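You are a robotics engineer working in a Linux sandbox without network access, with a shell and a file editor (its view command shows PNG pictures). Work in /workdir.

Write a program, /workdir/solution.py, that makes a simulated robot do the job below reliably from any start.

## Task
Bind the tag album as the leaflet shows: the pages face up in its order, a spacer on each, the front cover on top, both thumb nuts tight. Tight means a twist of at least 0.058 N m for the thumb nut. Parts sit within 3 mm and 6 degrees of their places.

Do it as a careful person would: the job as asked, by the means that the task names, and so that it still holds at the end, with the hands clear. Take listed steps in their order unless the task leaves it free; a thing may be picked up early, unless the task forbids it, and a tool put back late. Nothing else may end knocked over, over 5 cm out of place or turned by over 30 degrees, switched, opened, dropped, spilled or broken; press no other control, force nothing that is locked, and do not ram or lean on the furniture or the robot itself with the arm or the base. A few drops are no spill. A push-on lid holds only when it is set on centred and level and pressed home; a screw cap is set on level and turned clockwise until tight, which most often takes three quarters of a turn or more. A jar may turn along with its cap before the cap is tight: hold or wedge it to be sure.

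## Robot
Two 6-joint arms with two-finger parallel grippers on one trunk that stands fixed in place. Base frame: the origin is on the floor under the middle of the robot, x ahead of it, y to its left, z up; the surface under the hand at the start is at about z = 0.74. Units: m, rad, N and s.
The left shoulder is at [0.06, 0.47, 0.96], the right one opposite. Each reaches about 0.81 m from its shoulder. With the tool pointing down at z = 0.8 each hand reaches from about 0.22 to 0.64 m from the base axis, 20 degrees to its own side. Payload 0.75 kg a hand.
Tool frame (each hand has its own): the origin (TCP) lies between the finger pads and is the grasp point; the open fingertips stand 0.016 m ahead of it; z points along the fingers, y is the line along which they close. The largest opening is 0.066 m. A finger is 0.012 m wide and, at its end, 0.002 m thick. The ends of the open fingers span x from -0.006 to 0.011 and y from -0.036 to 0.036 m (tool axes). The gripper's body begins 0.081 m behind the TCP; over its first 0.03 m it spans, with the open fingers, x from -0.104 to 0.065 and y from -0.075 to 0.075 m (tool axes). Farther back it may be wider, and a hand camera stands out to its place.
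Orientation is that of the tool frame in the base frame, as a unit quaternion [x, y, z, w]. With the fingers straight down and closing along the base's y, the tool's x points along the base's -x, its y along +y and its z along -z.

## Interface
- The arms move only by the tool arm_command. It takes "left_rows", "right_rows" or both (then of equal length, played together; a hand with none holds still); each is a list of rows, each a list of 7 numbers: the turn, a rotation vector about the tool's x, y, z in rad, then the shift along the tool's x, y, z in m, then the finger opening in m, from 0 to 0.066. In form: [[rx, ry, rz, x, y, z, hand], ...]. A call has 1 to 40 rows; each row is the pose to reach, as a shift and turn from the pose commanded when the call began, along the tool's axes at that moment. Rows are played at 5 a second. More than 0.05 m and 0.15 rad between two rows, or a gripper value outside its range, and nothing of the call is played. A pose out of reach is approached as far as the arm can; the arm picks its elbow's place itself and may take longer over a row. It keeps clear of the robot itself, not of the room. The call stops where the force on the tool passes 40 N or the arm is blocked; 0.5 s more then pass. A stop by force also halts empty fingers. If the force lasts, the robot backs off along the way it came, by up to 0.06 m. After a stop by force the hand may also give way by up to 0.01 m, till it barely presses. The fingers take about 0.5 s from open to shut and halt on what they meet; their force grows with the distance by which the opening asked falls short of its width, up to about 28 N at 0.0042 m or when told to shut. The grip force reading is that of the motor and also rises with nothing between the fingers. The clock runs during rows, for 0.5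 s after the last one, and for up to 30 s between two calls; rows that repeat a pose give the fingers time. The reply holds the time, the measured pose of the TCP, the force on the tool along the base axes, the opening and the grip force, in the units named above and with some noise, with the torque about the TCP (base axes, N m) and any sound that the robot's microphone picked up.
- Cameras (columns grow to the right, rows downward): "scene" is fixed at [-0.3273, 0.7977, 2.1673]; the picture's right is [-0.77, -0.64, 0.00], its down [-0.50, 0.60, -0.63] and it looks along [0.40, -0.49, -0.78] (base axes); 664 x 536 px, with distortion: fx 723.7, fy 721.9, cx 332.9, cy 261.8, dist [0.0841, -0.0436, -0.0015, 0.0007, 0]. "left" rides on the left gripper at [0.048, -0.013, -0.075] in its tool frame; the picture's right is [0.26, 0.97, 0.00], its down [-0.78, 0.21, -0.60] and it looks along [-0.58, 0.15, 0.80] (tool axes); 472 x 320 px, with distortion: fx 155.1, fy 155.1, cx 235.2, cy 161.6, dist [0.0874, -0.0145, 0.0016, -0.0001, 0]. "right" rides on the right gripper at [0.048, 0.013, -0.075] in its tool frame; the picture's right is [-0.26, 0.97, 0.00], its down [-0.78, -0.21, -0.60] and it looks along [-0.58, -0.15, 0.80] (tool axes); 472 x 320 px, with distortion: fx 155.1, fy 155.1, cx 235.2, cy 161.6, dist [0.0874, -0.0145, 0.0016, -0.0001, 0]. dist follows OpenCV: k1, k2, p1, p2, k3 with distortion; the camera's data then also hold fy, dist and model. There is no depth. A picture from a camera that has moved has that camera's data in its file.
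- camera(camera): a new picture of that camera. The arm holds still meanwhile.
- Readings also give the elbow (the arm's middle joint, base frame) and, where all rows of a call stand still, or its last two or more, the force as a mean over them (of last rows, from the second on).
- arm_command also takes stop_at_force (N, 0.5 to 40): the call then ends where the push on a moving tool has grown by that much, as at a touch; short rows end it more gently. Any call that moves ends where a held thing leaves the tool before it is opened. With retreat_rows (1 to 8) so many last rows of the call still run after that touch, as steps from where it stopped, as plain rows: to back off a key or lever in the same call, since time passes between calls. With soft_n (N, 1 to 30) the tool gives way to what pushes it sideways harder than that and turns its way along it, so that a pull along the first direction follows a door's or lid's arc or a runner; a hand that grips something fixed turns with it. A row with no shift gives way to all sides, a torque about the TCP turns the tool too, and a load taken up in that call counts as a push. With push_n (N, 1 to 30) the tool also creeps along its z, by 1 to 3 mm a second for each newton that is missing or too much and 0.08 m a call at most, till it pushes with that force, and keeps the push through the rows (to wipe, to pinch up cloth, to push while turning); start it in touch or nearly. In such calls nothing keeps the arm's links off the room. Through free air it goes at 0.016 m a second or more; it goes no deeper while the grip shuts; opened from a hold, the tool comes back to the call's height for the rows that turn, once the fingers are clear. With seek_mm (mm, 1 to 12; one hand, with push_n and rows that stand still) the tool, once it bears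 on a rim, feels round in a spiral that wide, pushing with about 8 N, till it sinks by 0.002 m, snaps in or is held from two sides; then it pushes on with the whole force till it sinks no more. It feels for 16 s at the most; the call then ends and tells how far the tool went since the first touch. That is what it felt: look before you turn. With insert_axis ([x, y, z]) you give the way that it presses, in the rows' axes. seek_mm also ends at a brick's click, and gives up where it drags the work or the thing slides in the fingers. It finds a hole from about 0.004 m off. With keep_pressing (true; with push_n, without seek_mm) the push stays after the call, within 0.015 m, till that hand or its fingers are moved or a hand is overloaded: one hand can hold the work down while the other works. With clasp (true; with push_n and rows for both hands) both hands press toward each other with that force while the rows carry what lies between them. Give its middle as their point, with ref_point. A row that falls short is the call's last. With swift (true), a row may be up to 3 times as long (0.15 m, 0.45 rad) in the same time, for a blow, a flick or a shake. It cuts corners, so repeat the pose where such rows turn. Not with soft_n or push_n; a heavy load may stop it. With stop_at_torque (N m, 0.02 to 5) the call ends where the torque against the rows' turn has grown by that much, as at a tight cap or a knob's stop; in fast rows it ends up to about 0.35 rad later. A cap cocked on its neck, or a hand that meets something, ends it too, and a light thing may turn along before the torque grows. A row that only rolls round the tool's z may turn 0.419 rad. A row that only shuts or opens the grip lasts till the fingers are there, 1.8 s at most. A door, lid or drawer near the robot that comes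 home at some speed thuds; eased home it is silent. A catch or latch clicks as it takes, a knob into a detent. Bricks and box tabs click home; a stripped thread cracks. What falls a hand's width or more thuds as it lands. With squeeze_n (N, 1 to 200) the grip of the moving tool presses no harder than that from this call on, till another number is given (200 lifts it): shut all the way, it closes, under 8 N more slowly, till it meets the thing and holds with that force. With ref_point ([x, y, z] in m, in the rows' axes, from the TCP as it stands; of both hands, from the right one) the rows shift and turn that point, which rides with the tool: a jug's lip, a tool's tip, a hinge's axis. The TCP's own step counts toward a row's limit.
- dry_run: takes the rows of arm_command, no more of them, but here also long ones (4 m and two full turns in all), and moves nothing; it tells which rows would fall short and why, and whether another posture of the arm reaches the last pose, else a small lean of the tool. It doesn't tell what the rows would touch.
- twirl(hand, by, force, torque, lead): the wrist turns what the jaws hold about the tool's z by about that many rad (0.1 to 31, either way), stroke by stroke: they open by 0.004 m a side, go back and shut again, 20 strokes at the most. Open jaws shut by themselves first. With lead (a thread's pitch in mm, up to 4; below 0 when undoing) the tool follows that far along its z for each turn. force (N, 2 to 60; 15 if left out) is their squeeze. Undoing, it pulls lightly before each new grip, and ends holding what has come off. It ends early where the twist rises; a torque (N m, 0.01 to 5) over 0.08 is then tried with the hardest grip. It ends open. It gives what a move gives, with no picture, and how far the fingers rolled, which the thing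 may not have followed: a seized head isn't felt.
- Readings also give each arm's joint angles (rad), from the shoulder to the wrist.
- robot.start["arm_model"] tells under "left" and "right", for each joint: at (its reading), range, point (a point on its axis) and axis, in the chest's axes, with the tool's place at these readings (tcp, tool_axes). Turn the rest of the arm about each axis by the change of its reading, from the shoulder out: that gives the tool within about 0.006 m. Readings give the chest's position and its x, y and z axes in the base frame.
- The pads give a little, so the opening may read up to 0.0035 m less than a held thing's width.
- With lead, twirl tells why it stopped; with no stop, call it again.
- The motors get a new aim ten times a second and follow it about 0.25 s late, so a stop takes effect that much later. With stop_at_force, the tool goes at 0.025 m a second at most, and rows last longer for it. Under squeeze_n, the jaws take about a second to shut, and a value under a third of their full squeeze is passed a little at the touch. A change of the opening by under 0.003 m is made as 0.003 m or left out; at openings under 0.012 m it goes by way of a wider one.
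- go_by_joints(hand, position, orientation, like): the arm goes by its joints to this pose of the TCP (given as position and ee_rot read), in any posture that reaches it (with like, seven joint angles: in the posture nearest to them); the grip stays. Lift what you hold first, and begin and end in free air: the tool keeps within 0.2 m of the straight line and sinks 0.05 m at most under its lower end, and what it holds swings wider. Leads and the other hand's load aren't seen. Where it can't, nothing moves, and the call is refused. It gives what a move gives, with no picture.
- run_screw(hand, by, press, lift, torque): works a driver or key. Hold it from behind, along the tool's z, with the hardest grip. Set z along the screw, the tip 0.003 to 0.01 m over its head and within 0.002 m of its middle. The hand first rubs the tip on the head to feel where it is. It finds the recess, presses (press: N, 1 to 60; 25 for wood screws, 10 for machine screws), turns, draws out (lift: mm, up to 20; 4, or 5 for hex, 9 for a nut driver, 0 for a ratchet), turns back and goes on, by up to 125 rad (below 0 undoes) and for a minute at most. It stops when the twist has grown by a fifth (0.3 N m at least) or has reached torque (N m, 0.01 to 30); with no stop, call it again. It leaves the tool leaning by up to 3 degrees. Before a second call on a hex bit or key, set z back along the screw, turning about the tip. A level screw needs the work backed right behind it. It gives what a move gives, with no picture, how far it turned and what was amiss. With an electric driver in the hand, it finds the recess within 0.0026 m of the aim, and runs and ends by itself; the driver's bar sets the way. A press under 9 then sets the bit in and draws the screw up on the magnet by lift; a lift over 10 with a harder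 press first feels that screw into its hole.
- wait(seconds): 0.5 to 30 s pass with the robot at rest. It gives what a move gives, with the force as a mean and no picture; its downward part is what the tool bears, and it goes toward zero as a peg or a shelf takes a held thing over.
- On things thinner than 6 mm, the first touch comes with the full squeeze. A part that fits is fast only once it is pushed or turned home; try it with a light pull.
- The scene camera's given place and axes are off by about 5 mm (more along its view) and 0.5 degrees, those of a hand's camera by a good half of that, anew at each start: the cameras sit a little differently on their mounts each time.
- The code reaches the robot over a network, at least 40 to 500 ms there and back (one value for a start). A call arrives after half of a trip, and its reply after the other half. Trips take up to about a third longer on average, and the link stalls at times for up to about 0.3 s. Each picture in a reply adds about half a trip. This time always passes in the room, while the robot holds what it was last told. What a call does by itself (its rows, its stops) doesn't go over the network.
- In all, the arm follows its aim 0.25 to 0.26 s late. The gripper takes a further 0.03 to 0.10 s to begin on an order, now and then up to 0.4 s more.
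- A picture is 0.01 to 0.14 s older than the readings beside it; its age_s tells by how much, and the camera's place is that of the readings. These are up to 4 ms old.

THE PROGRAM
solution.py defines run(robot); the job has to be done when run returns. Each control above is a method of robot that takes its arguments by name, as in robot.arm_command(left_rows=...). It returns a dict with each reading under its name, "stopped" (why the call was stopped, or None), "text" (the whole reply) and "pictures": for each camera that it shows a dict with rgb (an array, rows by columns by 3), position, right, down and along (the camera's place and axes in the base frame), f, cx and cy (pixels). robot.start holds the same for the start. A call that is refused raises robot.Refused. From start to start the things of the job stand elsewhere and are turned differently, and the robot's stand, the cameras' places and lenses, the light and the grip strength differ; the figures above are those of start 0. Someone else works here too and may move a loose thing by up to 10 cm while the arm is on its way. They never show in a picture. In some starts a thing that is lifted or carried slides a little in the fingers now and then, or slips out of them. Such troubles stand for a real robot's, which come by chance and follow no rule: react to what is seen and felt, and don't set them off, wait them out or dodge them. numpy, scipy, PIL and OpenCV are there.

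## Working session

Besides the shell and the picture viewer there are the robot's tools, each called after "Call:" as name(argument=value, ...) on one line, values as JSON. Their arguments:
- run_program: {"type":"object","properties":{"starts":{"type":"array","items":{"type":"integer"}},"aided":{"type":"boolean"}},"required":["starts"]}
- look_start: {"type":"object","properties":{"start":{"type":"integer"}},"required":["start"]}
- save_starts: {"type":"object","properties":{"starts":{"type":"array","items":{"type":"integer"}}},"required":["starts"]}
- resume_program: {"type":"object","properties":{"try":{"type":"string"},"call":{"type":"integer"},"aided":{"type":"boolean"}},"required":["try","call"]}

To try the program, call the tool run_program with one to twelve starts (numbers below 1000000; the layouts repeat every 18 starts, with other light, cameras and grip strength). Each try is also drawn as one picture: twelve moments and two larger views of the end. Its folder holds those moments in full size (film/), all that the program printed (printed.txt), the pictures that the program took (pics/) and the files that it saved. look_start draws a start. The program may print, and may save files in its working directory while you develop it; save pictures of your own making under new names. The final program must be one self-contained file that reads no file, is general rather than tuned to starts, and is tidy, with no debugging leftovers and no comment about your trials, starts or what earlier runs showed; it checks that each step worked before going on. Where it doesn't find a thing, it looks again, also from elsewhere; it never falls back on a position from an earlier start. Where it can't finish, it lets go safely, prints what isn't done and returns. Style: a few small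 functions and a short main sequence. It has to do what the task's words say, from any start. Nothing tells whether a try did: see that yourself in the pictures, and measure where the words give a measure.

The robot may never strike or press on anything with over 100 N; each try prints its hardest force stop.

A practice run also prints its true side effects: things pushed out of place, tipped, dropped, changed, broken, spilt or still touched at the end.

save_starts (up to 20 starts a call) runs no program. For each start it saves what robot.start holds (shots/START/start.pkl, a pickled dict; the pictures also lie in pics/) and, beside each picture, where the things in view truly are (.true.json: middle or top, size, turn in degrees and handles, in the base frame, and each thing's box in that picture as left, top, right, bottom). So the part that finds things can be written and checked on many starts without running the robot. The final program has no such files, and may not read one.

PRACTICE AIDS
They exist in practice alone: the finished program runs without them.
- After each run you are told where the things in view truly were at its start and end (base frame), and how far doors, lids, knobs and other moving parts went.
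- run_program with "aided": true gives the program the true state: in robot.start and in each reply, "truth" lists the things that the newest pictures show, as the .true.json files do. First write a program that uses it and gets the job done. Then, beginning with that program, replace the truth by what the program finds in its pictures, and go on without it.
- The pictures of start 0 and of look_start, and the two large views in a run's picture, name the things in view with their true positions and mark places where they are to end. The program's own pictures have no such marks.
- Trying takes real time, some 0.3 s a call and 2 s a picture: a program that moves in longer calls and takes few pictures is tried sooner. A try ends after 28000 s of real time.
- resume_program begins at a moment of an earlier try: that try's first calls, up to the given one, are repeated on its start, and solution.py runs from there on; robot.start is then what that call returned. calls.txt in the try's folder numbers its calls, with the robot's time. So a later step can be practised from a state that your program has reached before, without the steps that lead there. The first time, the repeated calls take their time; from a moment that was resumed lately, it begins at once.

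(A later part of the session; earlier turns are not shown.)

```bash
cd /workdir; ls -R runs | head -60; cat runs/002_start0/calls.txt | cut -c1-300; cut -c1-1500 runs/002_start0/printed.txt | head -40
```

```text
runs:
002_start0

runs/002_start0:
calls.txt
film
film.png
log.pkl
pics
printed.txt
solution.py

runs/002_start0/film:
00_0s.png
01_5s.png
02_5s.png
03_7s.png
04_7s.png
05_14s.png
06_14s.png
07_19s.png
08_19s.png
09_20s.png
10_20s.png
11_20s.png

runs/002_start0/pics:
000_left.json
000_left.png
000_right.json
000_right.png
000_scene.json
000_scene.png
003_left.json
003_left.png
006_left.json
006_left.png
008_left.json
008_left.png
009_scene.json
009_scene.png
012_left.json
012_left.png
016_left.json
016_left.png
018_left.json
018_left.png
022_right.json
022_right.png
023_scene.json
023_scene.png
1 0.1 s dry_run
2 3.4 s arm_command
3 3.6 s camera
4 5.2 s arm_command
5 5.4 s camera
6 6.6 s arm_command
7 6.8 s camera
8 7.1 s camera
9 9.2 s arm_command
10 10.3 s arm_command
11 10.5 s camera
12 11.9 s arm_command
13 13.5 s arm_command
14 13.7 s camera
15 14.7 s arm_command
16 14.9 s camera
17 18.2 s arm_command
18 19.3 s arm_command
19 19.5 s camera
20 19.8 s camera
/workdir/runs/002_start0 2 ['Refused', 'start']
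dict_keys(['stopped', 'text', 'clock', 'left_position', 'left_ee_rot', 'left_wrist_force', 'left_ft_torque', 'left_width', 'left_grasp_force', 'left_joint angles', 'left_elbow', 'right_position', 'right_ee_rot', 'right_wrist_force', 'right_ft_torque', 'right_width', 'right_grasp_force', 'right_joint angles', 'right_elbow', 'chest position', 'chest axes', 'truth', 'pictures', 'arm_model'])
[{'name': 'back cover', 'centre': [0.538, 0.015, 0.767], 'size': [0.135, 0.058, 0.054], 'yaw': -88.0, 'tilt': 0, 'foot_top_z': [0.74, 0.794]}, {'name': 'album page', 'centre': [0.561, 0.307, 0.76], 'size': [0.135, 0.058, 0.007], 'yaw': -87.0, 'tilt': 0, 'foot_top_z': [0.756, 0.763]}, {'name': 'spine spacer', 'centre': [0.369, 0.165, 0.758], 'size': [0.018, 0.058, 0.005], 'yaw': -87.0, 'tilt': 0, 'foot_top_z': [0.756, 0.761]}, {'name': 'album page', 'centre': [0.375, -0.33, 0.76], 'size': [0.135, 0.058, 0.007], 'yaw': -90.0, 'tilt': 0, 'foot_top_z': [0.756, 0.763]}, {'name': 'spine spacer', 'centre': [0.469, 0.171, 0.758], 'size': [0.018, 0.058, 0.005], 'yaw': -87.0, 'tilt': 0, 'foot_top_z': [0.756, 0.761]}, {'name': 'album page', 'centre': [0.362, 0.295, 0.76], 'size': [0.135, 0.058, 0.007], 'yaw': -87.0, 'tilt': 0, 'foot_top_z': [0.756, 0.763]}, {'name': 'spine spacer', 'centre': [0.569, 0.177, 0.758], 'size': [0.018, 0.058, 0.005], 'yaw': -87.0, 'tilt': 0, 'foot_top_z': [0.756, 0.761]}, {'name': 'album page', 'centre': [0.475, -0.33, 0.76], 'size': [0.135, 0.058, 0.007], 'yaw': -90.0, 'tilt': 0, 'foot_top_z': [0.756, 0.763]}, {'name': 'spine spacer', 'centre': [0.375, -0.2, 0.758], 'size': [0.018, 0.058, 0.005], 'yaw': -90.0, 'tilt': 0, 'foot_top_z': [0.756, 0.761]}, {'name': 'album page', 'centre': [0.462, 0.301, 0.76], 'size': [0.135, 0.058, 0.007], 'yaw': -87.0, 'tilt': 0, 'foot_top_z':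 [0.756, 0.763]}, {'name': 'spine spacer', 'centre': [0.475, -0.2, 0.758], 'size': [0.
[{'name': 'back cover', 'centre': [0.538, 0.015, 0.767], 'size': [0.135, 0.058, 0.054], 'yaw': -88.0, 'tilt': 0, 'foot_top_z': [0.74, 0.794]}, {'name': 'album page', 'centre': [0.561, 0.307, 0.76], 'size': [0.135, 0.058, 0.007], 'yaw': -87.0, 'tilt': 0, 'foot_top_z': [0.756, 0.763]}, {'name': 'spine spacer', 'centre': [0.369, 0.165, 0.758], 'size': [0.018, 0.058, 0.005], 'yaw': -87.0, 'tilt': 0, 'foot_top_z': [0.756, 0.761]}, {'name': 'album page', 'centre': [0.375, -0.33, 0.76], 'size': [0.135, 0.058, 0.007], 'yaw': -90.0, 'tilt': 0, 'foot_top_z': [0.756, 0.763]}, {'name': 'spine spacer', 'centre': [0.469, 0.171, 0.758], 'size': [0.018, 0.058, 0.005], 'yaw': -87.0, 'tilt': 0, 'foot_top_z': [0.756, 0.761]}, {'name': 'album page', 'centre': [0.362, 0.295, 0.76], 'size': [0.135, 0.058, 0.007], 'yaw': -87.0, 'tilt': 0, 'foot_top_z': [0.756, 0.763]}, {'name': 'spine spacer', 'centre': [0.569, 0.177, 0.758], 'size': [0.018, 0.058, 0.005], 'yaw': -87.0, 'tilt': 0, 'foot_top_z': [0.756, 0.761]}, {'name': 'album page', 'centre': [0.475, -0.33, 0.76], 'size': [0.135, 0.058, 0.007], 'yaw': -90.0, 'tilt': 0, 'foot_top_z': [0.756, 0.763]}, {'name': 'spine spacer', 'centre': [0.375, -0.2, 0.758], 'size': [0.018, 0.058, 0.005], 'yaw': -90.0, 'tilt': 0, 'foot_top_z': [0.756, 0.761]}, {'name': 'album page', 'centre': [0.462, 0.301, 0.76], 'size': [0.135, 0.058, 0.007], 'yaw': -87.0, 'tilt': 0, 'foot_top_z': [0.756, 0.763]}, {'name': 'spine spacer', 'centre': [0.475, -0.2, 0.758], 'size': [0.
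DRY {'stopped': None, 'text': 'every row is in reach', 'every row is in reach': '', 'truth': [{'name': 'back cover', 'centre': [0.538, 0.015, 0.767], 'size': [0.135, 0.058, 0.054], 'yaw': -88.0, 'tilt': 0, 'foot_top_z': [0.74, 0.794]}, {'name': 'album page', 'centre': [0.561, 0.307, 0.76], 'size': [0.135, 0.058, 0.007], 'yaw': -87.0, 'tilt': 0, 'foot_top_z': [0.756, 0.763]}, {'name': 'spine spacer', 'centre': [0.369, 0.165, 0.758], 'size': [0.018, 0.058, 0.005], 'yaw': -87.0, 'tilt': 0, 'foot_top_z': [0.756, 0.761]}, {'name': 'album page', 'centre': [0.375, -0.33, 0.76], 'size': [0.135, 0.058, 0.007], 'yaw': -90.0, 'tilt': 0, 'foot_top_z': [0.756, 0.763]}, {'name': 'spine spacer', 'centre': [0.469, 0.171, 0.758], 'size': [0.018, 0.058, 0.005], 'yaw': -87.0, 'tilt': 0, 'foot_top_z': [0.756, 0.761]}, {'name': 'album page', 'centre': [0.362, 0.295, 0.76], 'size': [0.135, 0.058, 0.007], 'yaw': -87.0, 'tilt': 0, 'foot_top_z': [0.756, 0.763]}, {'name': 'spine spacer', 'centre': [0.569, 0.177, 0.758], 'size': [0.018, 0.058, 0.005], 'yaw': -87.0, 'tilt': 0, 'foot_top_z': [0.756, 0.761]}, {'name': 'album page', 'centre': [0.475, -0.33, 0.76], 'size': [0.135, 0.058, 0.007], 'yaw': -90.0, 'tilt': 0, 'foot_top_z': [0.756, 0.763]}, {'name': 'spine spacer', 'centre': [0.375, -0.2, 0.758], 'size': [0.018, 0.058, 0.005], 'yaw': -90.0, 'tilt': 0, 'foot_top_z': [0.756, 0.761]}, {'name': 'album page', 'centre': [0.462, 0.301, 0.76], 'size': [0.135, 0.058, 0.007], 'yaw': -87.0, 'tilt': 0, 'foot_
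dt 0.993213415145874 []
clock: 3.4
left_position: [0.4587, 0.2983, 0.9052]
left_ee_rot: [0.688, 0.726, -0.002, 0.003]
left_wrist_force: [-2.1, 0.7, 2.4]
left_ft_torque: [0.06, 0.24, 0.02]
left_width: 0.0659
left_grasp_force: 0.0
left_joint angles: [0.405, 0.346, 0.0, 1.627, 0.005, 1.168, -1.115]
left_elbow: [0.2051, 0.408, 1.2219]
right_position: [0.3183, -0.1551, 1.0535]
right_ee_rot: [-0.001, 1.0, -0.005, -0.004]
right_wrist_force: [-0.7, -2.2, -2.9]
right_ft_torque: [0.21, -0.1, -0.01]
right_width: 0.0659
right_grasp_force: 0.1
right_joint angles: [0.883, 0.171, 0.0, 1.375, 0.0, 1.607, 0.881]
right_elbow: [0.1292, -0.3849, 1.2458]
left joints allow a turn about the tool's z of: [1.92, -4.189]
chest position: [0.0, -0.0001, 0.9601]
chest axes: [[1.0, 0.0, 0.0], [0.0, 1.0, 0.0], [0.0, 0.0, 1.0]]
{'stopped': None, 'clock': 3.4, 'left_position': [0.4587, 0.2983, 0.9052], 'left_ee_rot': [0.688, 0.726, -0.002, 0.003], 'left_wrist_force': [-2.1, 0.7, 2.4], 'left_ft_torque': [0.06, 0.24, 0.02], 'left_width': 0.0659, 'left_grasp_force': 0.0, 'left_joint angles': [0.405, 0.346, 0.0, 1.627, 0.005, 1.168, -1.115], 'left_elbow': [0.2051, 0.408, 1.2219], 'right_position': [0.3183, -0.1551, 1.0535], 'right_ee_rot': [-0.001, 1.0, -0.005, -0.004], 'right_wrist_force': [-0.7, -2.2, -2.9], 'right_ft_torque': [0.21, -0.1, -0.01], 'right_width': 0.0659, 'right_grasp_force': 0.1, 'right_joint angles': [0.883, 0.171, 0.0, 1.375, 0.0, 1.607, 0.881], 'right_elbow': [0.1292, -0.3849, 1.2458], "left joints allow a turn about the tool's z of": [1.92, -4.189], 'chest position': [0.0, -0.0001, 0.9601], 'chest axes': [[1.0, 0.0, 0.0], [0.0, 1.0, 0.0], [0.0, 0.0, 1.0]], 'truth': [{'name': 'back cover', 'centre': [0.538, 0.015, 0.767], 'size': [0.135, 0.058, 0.054], 'yaw': -88.0, 'tilt': 0, 'foot_top_z':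 [0.74, 0.794]}, {'name': 'album page', 'centre': [0.561, 0.307, 0.76], 'size': [0.135, 0.058, 0.007], 'yaw': -87.0, 'tilt': 0, 'foot_top_z': [0.756, 0.763]}, {'name': 'spine spacer', 'centre': [0.369, 0.165, 0.758], 'size': [0.018, 0.058, 0.005], 'yaw': -87.0, 'tilt': 0, 'foot_top_z': [0.756, 0.761]}, {'name': 'album page', 'centre': [0.375, -0.33, 0.76], 'size': [0.135, 0.058, 0.007], 'yaw': -90.0, 'tilt': 0, 'foot_top_z': [0.756, 0.763]}, {'name': 'spine spacer', 'centre': [0.469, 0.171, 0.758],
left want [0.46 0.3  0.9 ] got [0.4587, 0.2983, 0.9052] [0.688, 0.726, -0.002, 0.003] [-2.1, 0.7, 2.4] None
snap a 0.4689016342163086 dict_keys(['stopped', 'text', 'taken', 'truth', 'pictures'])
dt 0.474945068359375 []
left want [0.46 0.33 0.82] got [0.4642, 0.3277, 0.8222] [0.688, 0.725, 0.0, 0.006] [2.4, -0.9, 3.6] None
snap b 0.5289092063903809 dict_keys(['stopped', 'text', 'taken', 'truth', 'pictures'])
dt 0.34274983406066895 []
left want [0.46  0.34  0.795] got [0.4594, 0.3404, 0.7937] [0.692, 0.722, 0.001, -0.003] [1.7, -1.2, 2.4] None
snap c 0.32178235054016113 dict_keys(['stopped', 'text', 'taken', 'truth', 'pictures'])
snap c 0.6134169101715088 dict_keys(['stopped', 'text', 'taken', 'truth', 'pictures'])
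dt 0.6422023773193359 []
left want [0.469 0.171 0.82 ] got [0.4679, 0.1773, 0.8163] [0.69, 0.724, -0.002, -0.004] [-8.1, 6.2, 0.3] None
dt 0.2834281921386719 []
left want [0.469 0.171 0.795] got [0.4665, 0.1704, 0.7952] [0.687, 0.727, -0.001, -0.005] [-8.2, 6.1, 2.4] None
```

View /workdir/runs/002_start0/film.png

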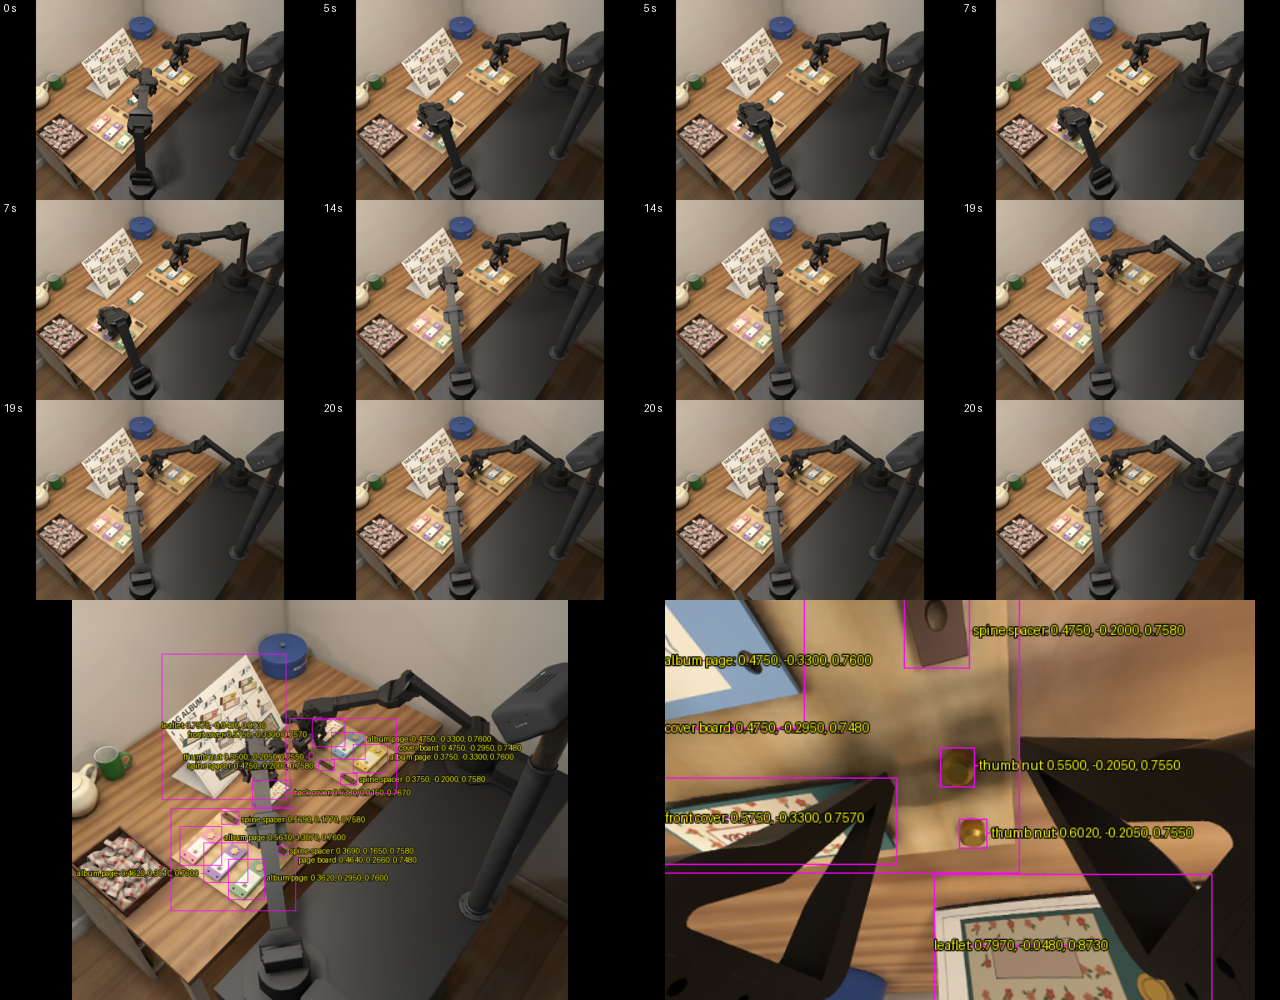

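```bash
cd /workdir; cat > mont.py <<'E'
import sys
from PIL import Image, ImageDraw
def mont(files,out,cols=2,scale=2,crop=None):
    ims=[Image.open(f).convert('RGB') for f in files]
    if crop: ims=[i.crop(crop) for i in ims]
    w,h=ims[0].size; w=int(w*scale); h=int(h*scale)
    rows=(len(ims)+cols-1)//cols
    W=Image.new('RGB',(w*cols,h*rows))
    for i,(im,f) in enumerate(zip(ims,files)):
        im=im.resize((w,h),Image.BICUBIC); ImageDraw.Draw(im).text((3,3),f.split('/')[-1],fill=(255,0,255))
        W.paste(im,((i%cols)*w,(i//cols)*h))
    W.save(out)
if __name__=='__main__':
    crop=None; a=sys.argv[1:]
    if a[0].startswith('crop='): crop=tuple(int(x) for x in a[0][5:].split(',')); a=a[1:]
    mont(a[2:],'v/a.png',int(a[0]),float(a[1]),crop)
E
P=runs/002_start0/pics; python3 mont.py 2 2 $P/003_left.png $P/006_left.png $P/008_left.png $P/012_left.png $P/018_left.png $P/022_right.png
```

```text
(no output)
```

View /workdir/v/a.png

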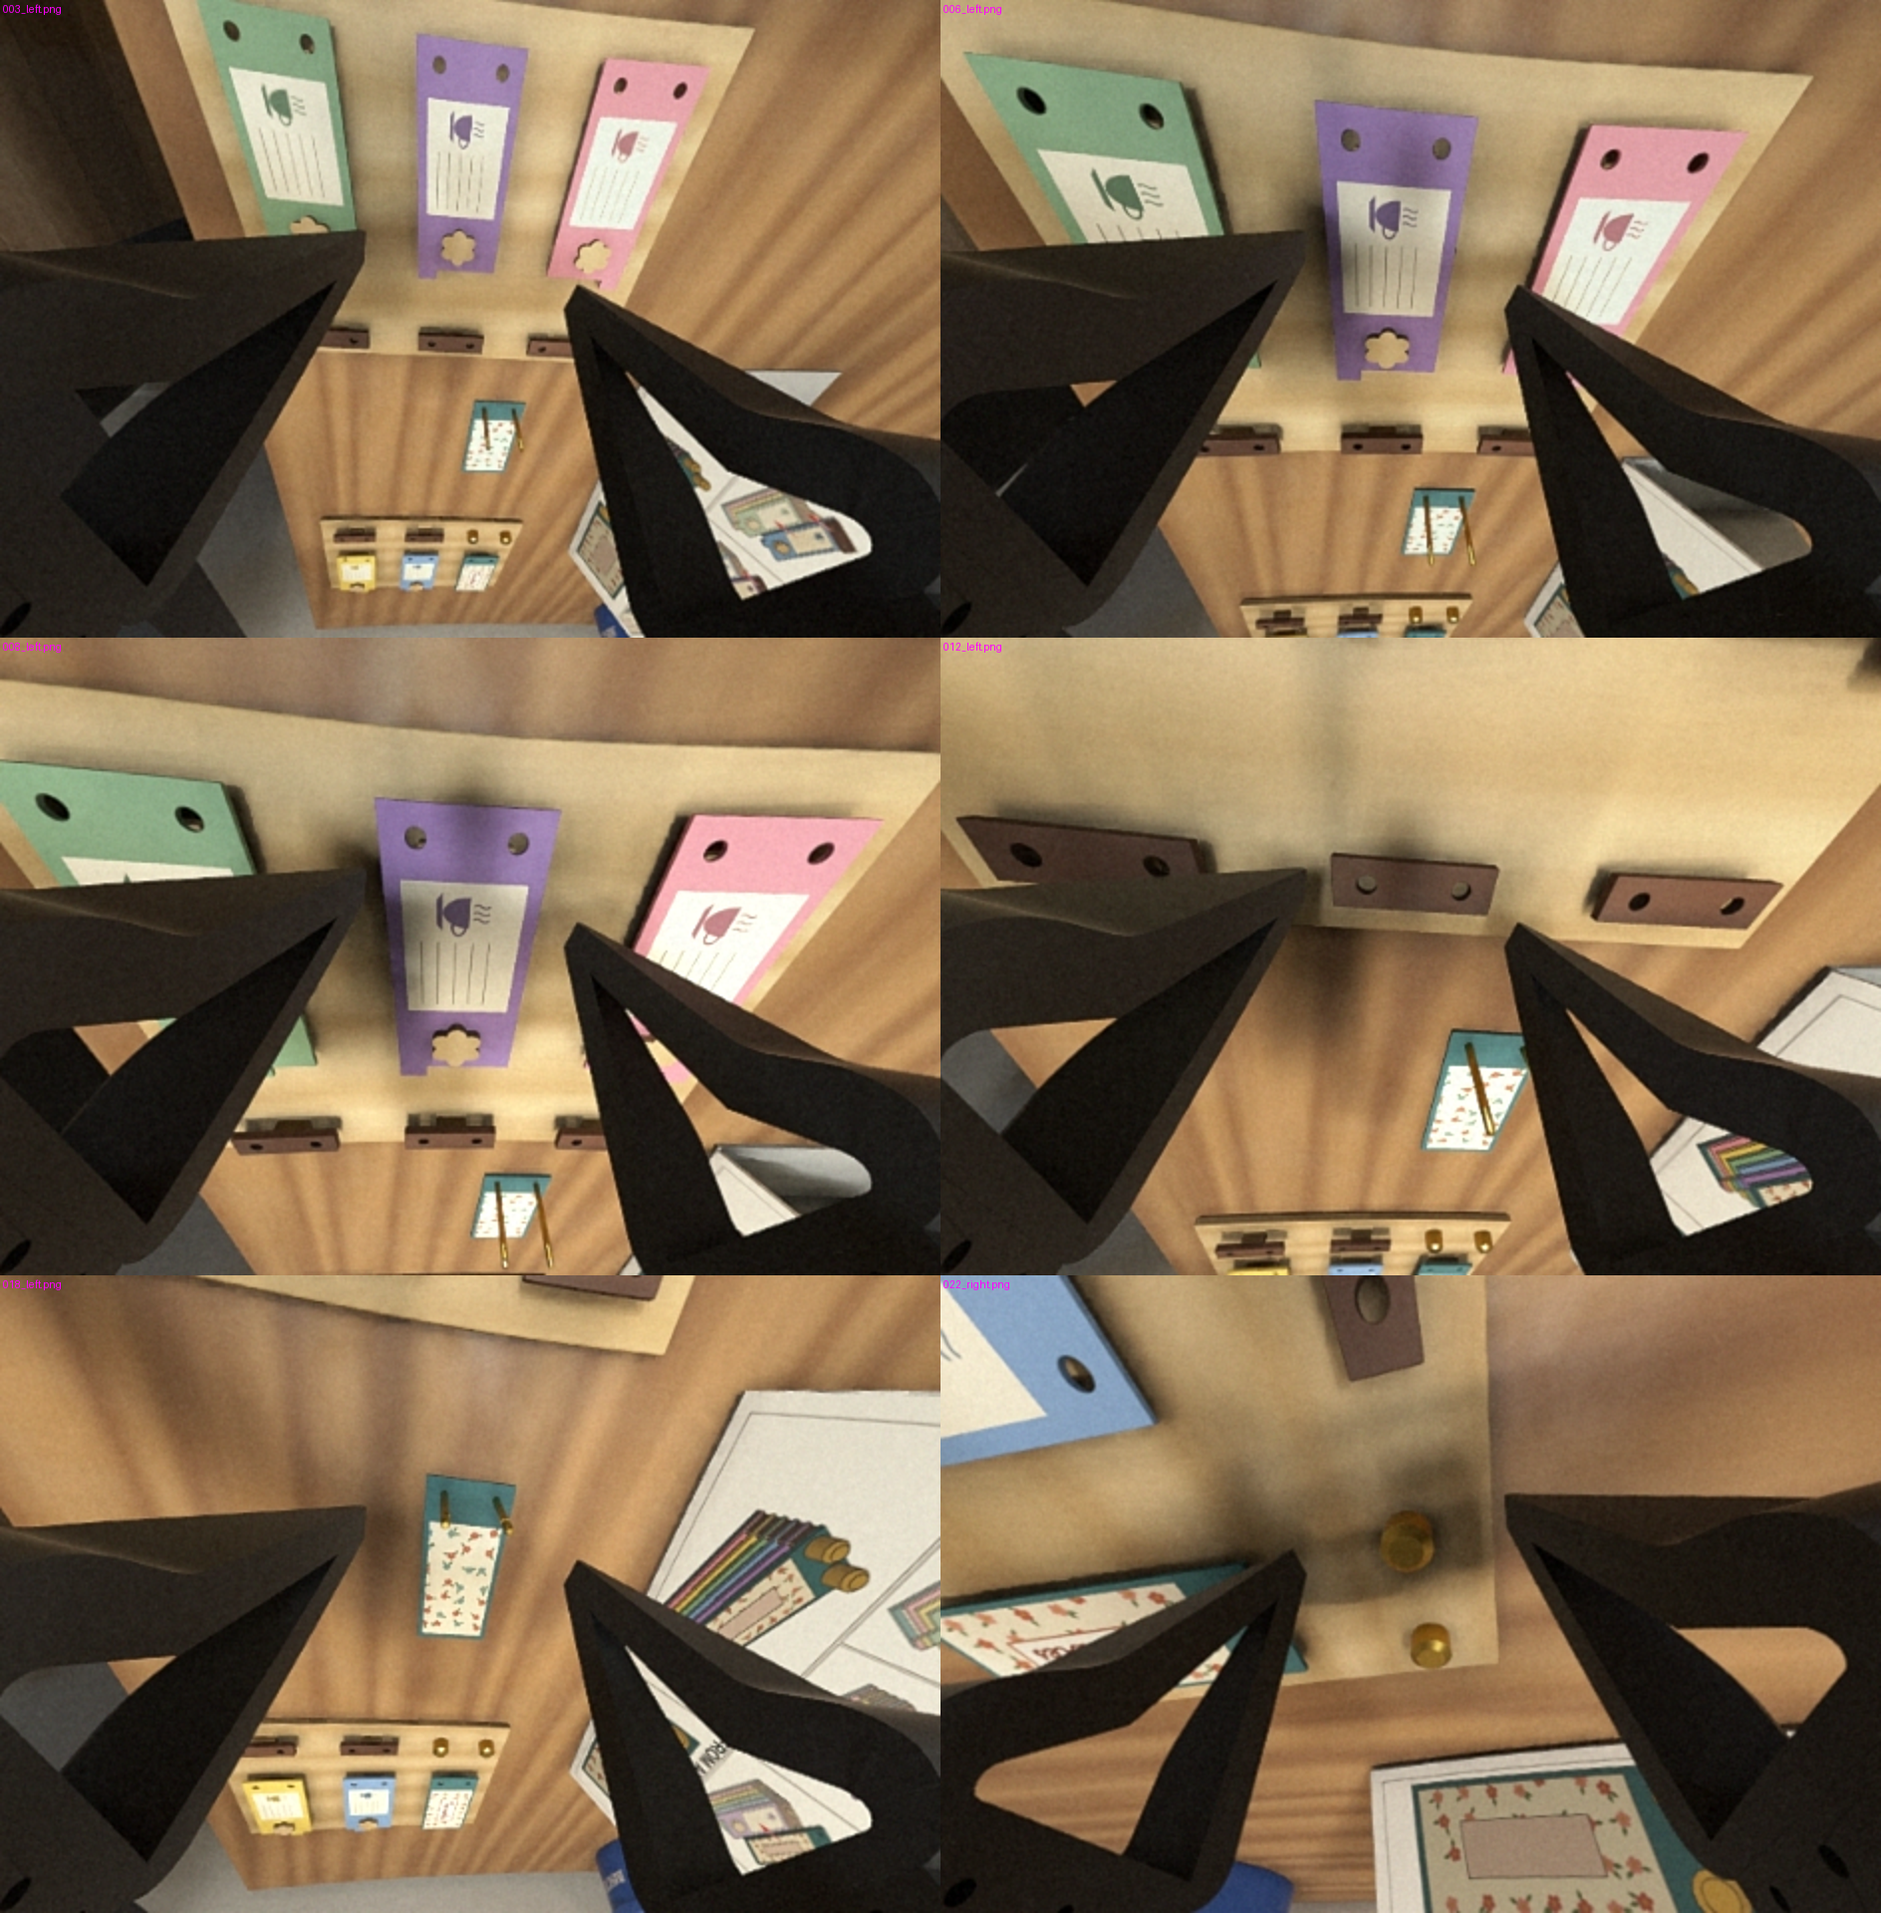

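```bash
cd /workdir; cat > dev.py <<'E'
import pickle, numpy as np
class Logged:
    """Development proxy: records every call and reply."""
    def __init__(s,robot):
        s._r=robot; s.start=robot.start; s.Refused=robot.Refused; s.log=[('start',{},s._clean(robot.start))]; s.extra=None
    def _clean(s,r):
        return {k:(v if k!='pictures' else {a:dict(b) for a,b in v.items()}) for k,v in r.items()}
    def __getattr__(s,n):
        f=getattr(s._r,n)
        def g(**k):
            r=f(**k); c=s._clean(r)
            if s.extra: c['extra']=s.extra()
            s.log.append((n,k,c)); return r
        return g
    def note(s,tag,**k): s.log.append(('note',dict(tag=tag,**k),{}))
    def save(s): pickle.dump(s.log,open('log.pkl','wb'))
E
cat > solution.py <<'E'
import numpy as np, sys
sys.path.insert(0,'/workdir')
from dev import Logged
from scipy.spatial.transform import Rotation as Rot
def down(yaw):
    return Rot.from_euler('z',yaw).as_matrix()@np.diag([-1.,1,-1])
def run(robot):
    robot=Logged(robot)
    cmd={h:(np.array(robot.start[h+'_position']),Rot.from_quat(robot.start[h+'_ee_rot']).as_matrix()) for h in('left','right')}
    robot.extra=lambda:dict(cmd)
    def move(h,p,R,w=0.066,hold=0,v=0.03):
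        p0,R0=cmd[h]
        d=R0.T@(np.array(p)-p0); rv=Rot.from_matrix(R0.T@R).as_rotvec()
        n=int(max(np.linalg.norm(d)/v,np.linalg.norm(rv)/0.12))+1
        rows=[[*(rv*(i+1)/n),*(d*(i+1)/n),w] for i in range(n)]
        rows=[[float(x) for x in r] for r in rows+rows[-1:]*hold]
        cmd[h]=(np.array(p),R)
        return robot.arm_command(**{h+'_rows':rows})
    P=np.array([0.36,0.06,0.88]); R=down(-np.pi/2)
    move('right',[0.3,-0.3,1.0],down(0))
    move('left',P,R)
    for i in range(3): robot.wait(seconds=1)
    for ax in range(3):
        for s in [1]*8+[-1]*16+[1]*8:
            P=P.copy(); P[ax]+=0.003*s
            move('left',P,R)
        robot.wait(seconds=2)
    for ax in range(3):
        for s in [1]*5+[-1]*10+[1]*5:
            v=np.zeros(3); v[ax]=0.01*s
            R=Rot.from_rotvec(v).as_matrix()@R
            move('left',P,R)
        robot.wait(seconds=2)
    robot.save()
E
```

```text
(no output)
```

Call:
run_program(starts=[4])

```text
start 4: the program ran to its end; ended at 148 s after 167 calls; force stops 0; side effects: none; picture: runs/003_start4/film.png
truly, at the start (base frame, m): back cover middle [0.362, -0.002, 0.767], turned -89.0 degrees; album page middle [0.49, 0.298, 0.76], turned -90.0 degrees; spine spacer middle [0.29, 0.168, 0.758], turned -90.0 degrees; album page middle [0.298, -0.337, 0.76], turned -86.0 degrees; spine spacer middle [0.39, 0.168, 0.758], turned -90.0 degrees; album page middle [0.29, 0.298, 0.76], turned -90.0 degrees; spine spacer middle [0.49, 0.168, 0.758], turned -90.0 degrees; album page middle [0.398, -0.33, 0.76], turned -86.0 degrees; spine spacer middle [0.289, -0.208, 0.758], turned -86.0 degrees; album page middle [0.39, 0.298, 0.76], turned -90.0 degrees; spine spacer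 middle [0.388, -0.2, 0.758], turned -86.0 degrees; front cover middle [0.498, -0.322, 0.757], turned -86.0 degrees; thumb nut middle [0.479, -0.187, 0.755], turned -111.0 degrees; thumb nut middle [0.515, -0.196, 0.755], turned 94.0 degrees; page board middle [0.39, 0.263, 0.748], turned -90.0 degrees; cover board middle [0.395, -0.295, 0.748], turned -86.0 degrees
truly, at the end (base frame, m): back cover middle [0.362, -0.002, 0.767], turned -89.0 degrees; album page middle [0.49, 0.298, 0.76], turned -90.0 degrees; spine spacer middle [0.29, 0.168, 0.758], turned -90.0 degrees; album page middle [0.298, -0.337, 0.76], turned -86.0 degrees; spine spacer middle [0.39, 0.168, 0.758], turned -90.0 degrees; album page middle [0.29, 0.298, 0.76], turned -90.0 degrees; spine spacer middle [0.49, 0.168, 0.758], turned -90.0 degrees; album page middle [0.398, -0.33, 0.76], turned -86.0 degrees; spine spacer middle [0.289, -0.208, 0.758], turned -86.0 degrees; album page middle [0.39, 0.298, 0.76], turned -90.0 degrees; spine spacer middle [0.388, -0.2, 0.758], turned -86.0 degrees; front cover middle [0.498, -0.322, 0.757], turned -86.0 degrees; thumb nut middle [0.479, -0.187, 0.755], turned -111.0 degrees; thumb nut middle [0.515, -0.196, 0.755], turned 94.0 degrees; page board middle [0.39, 0.263, 0.748], turned -90.0 degrees; cover board middle [0.395, -0.295, 0.748], turned -86.0 degrees
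```

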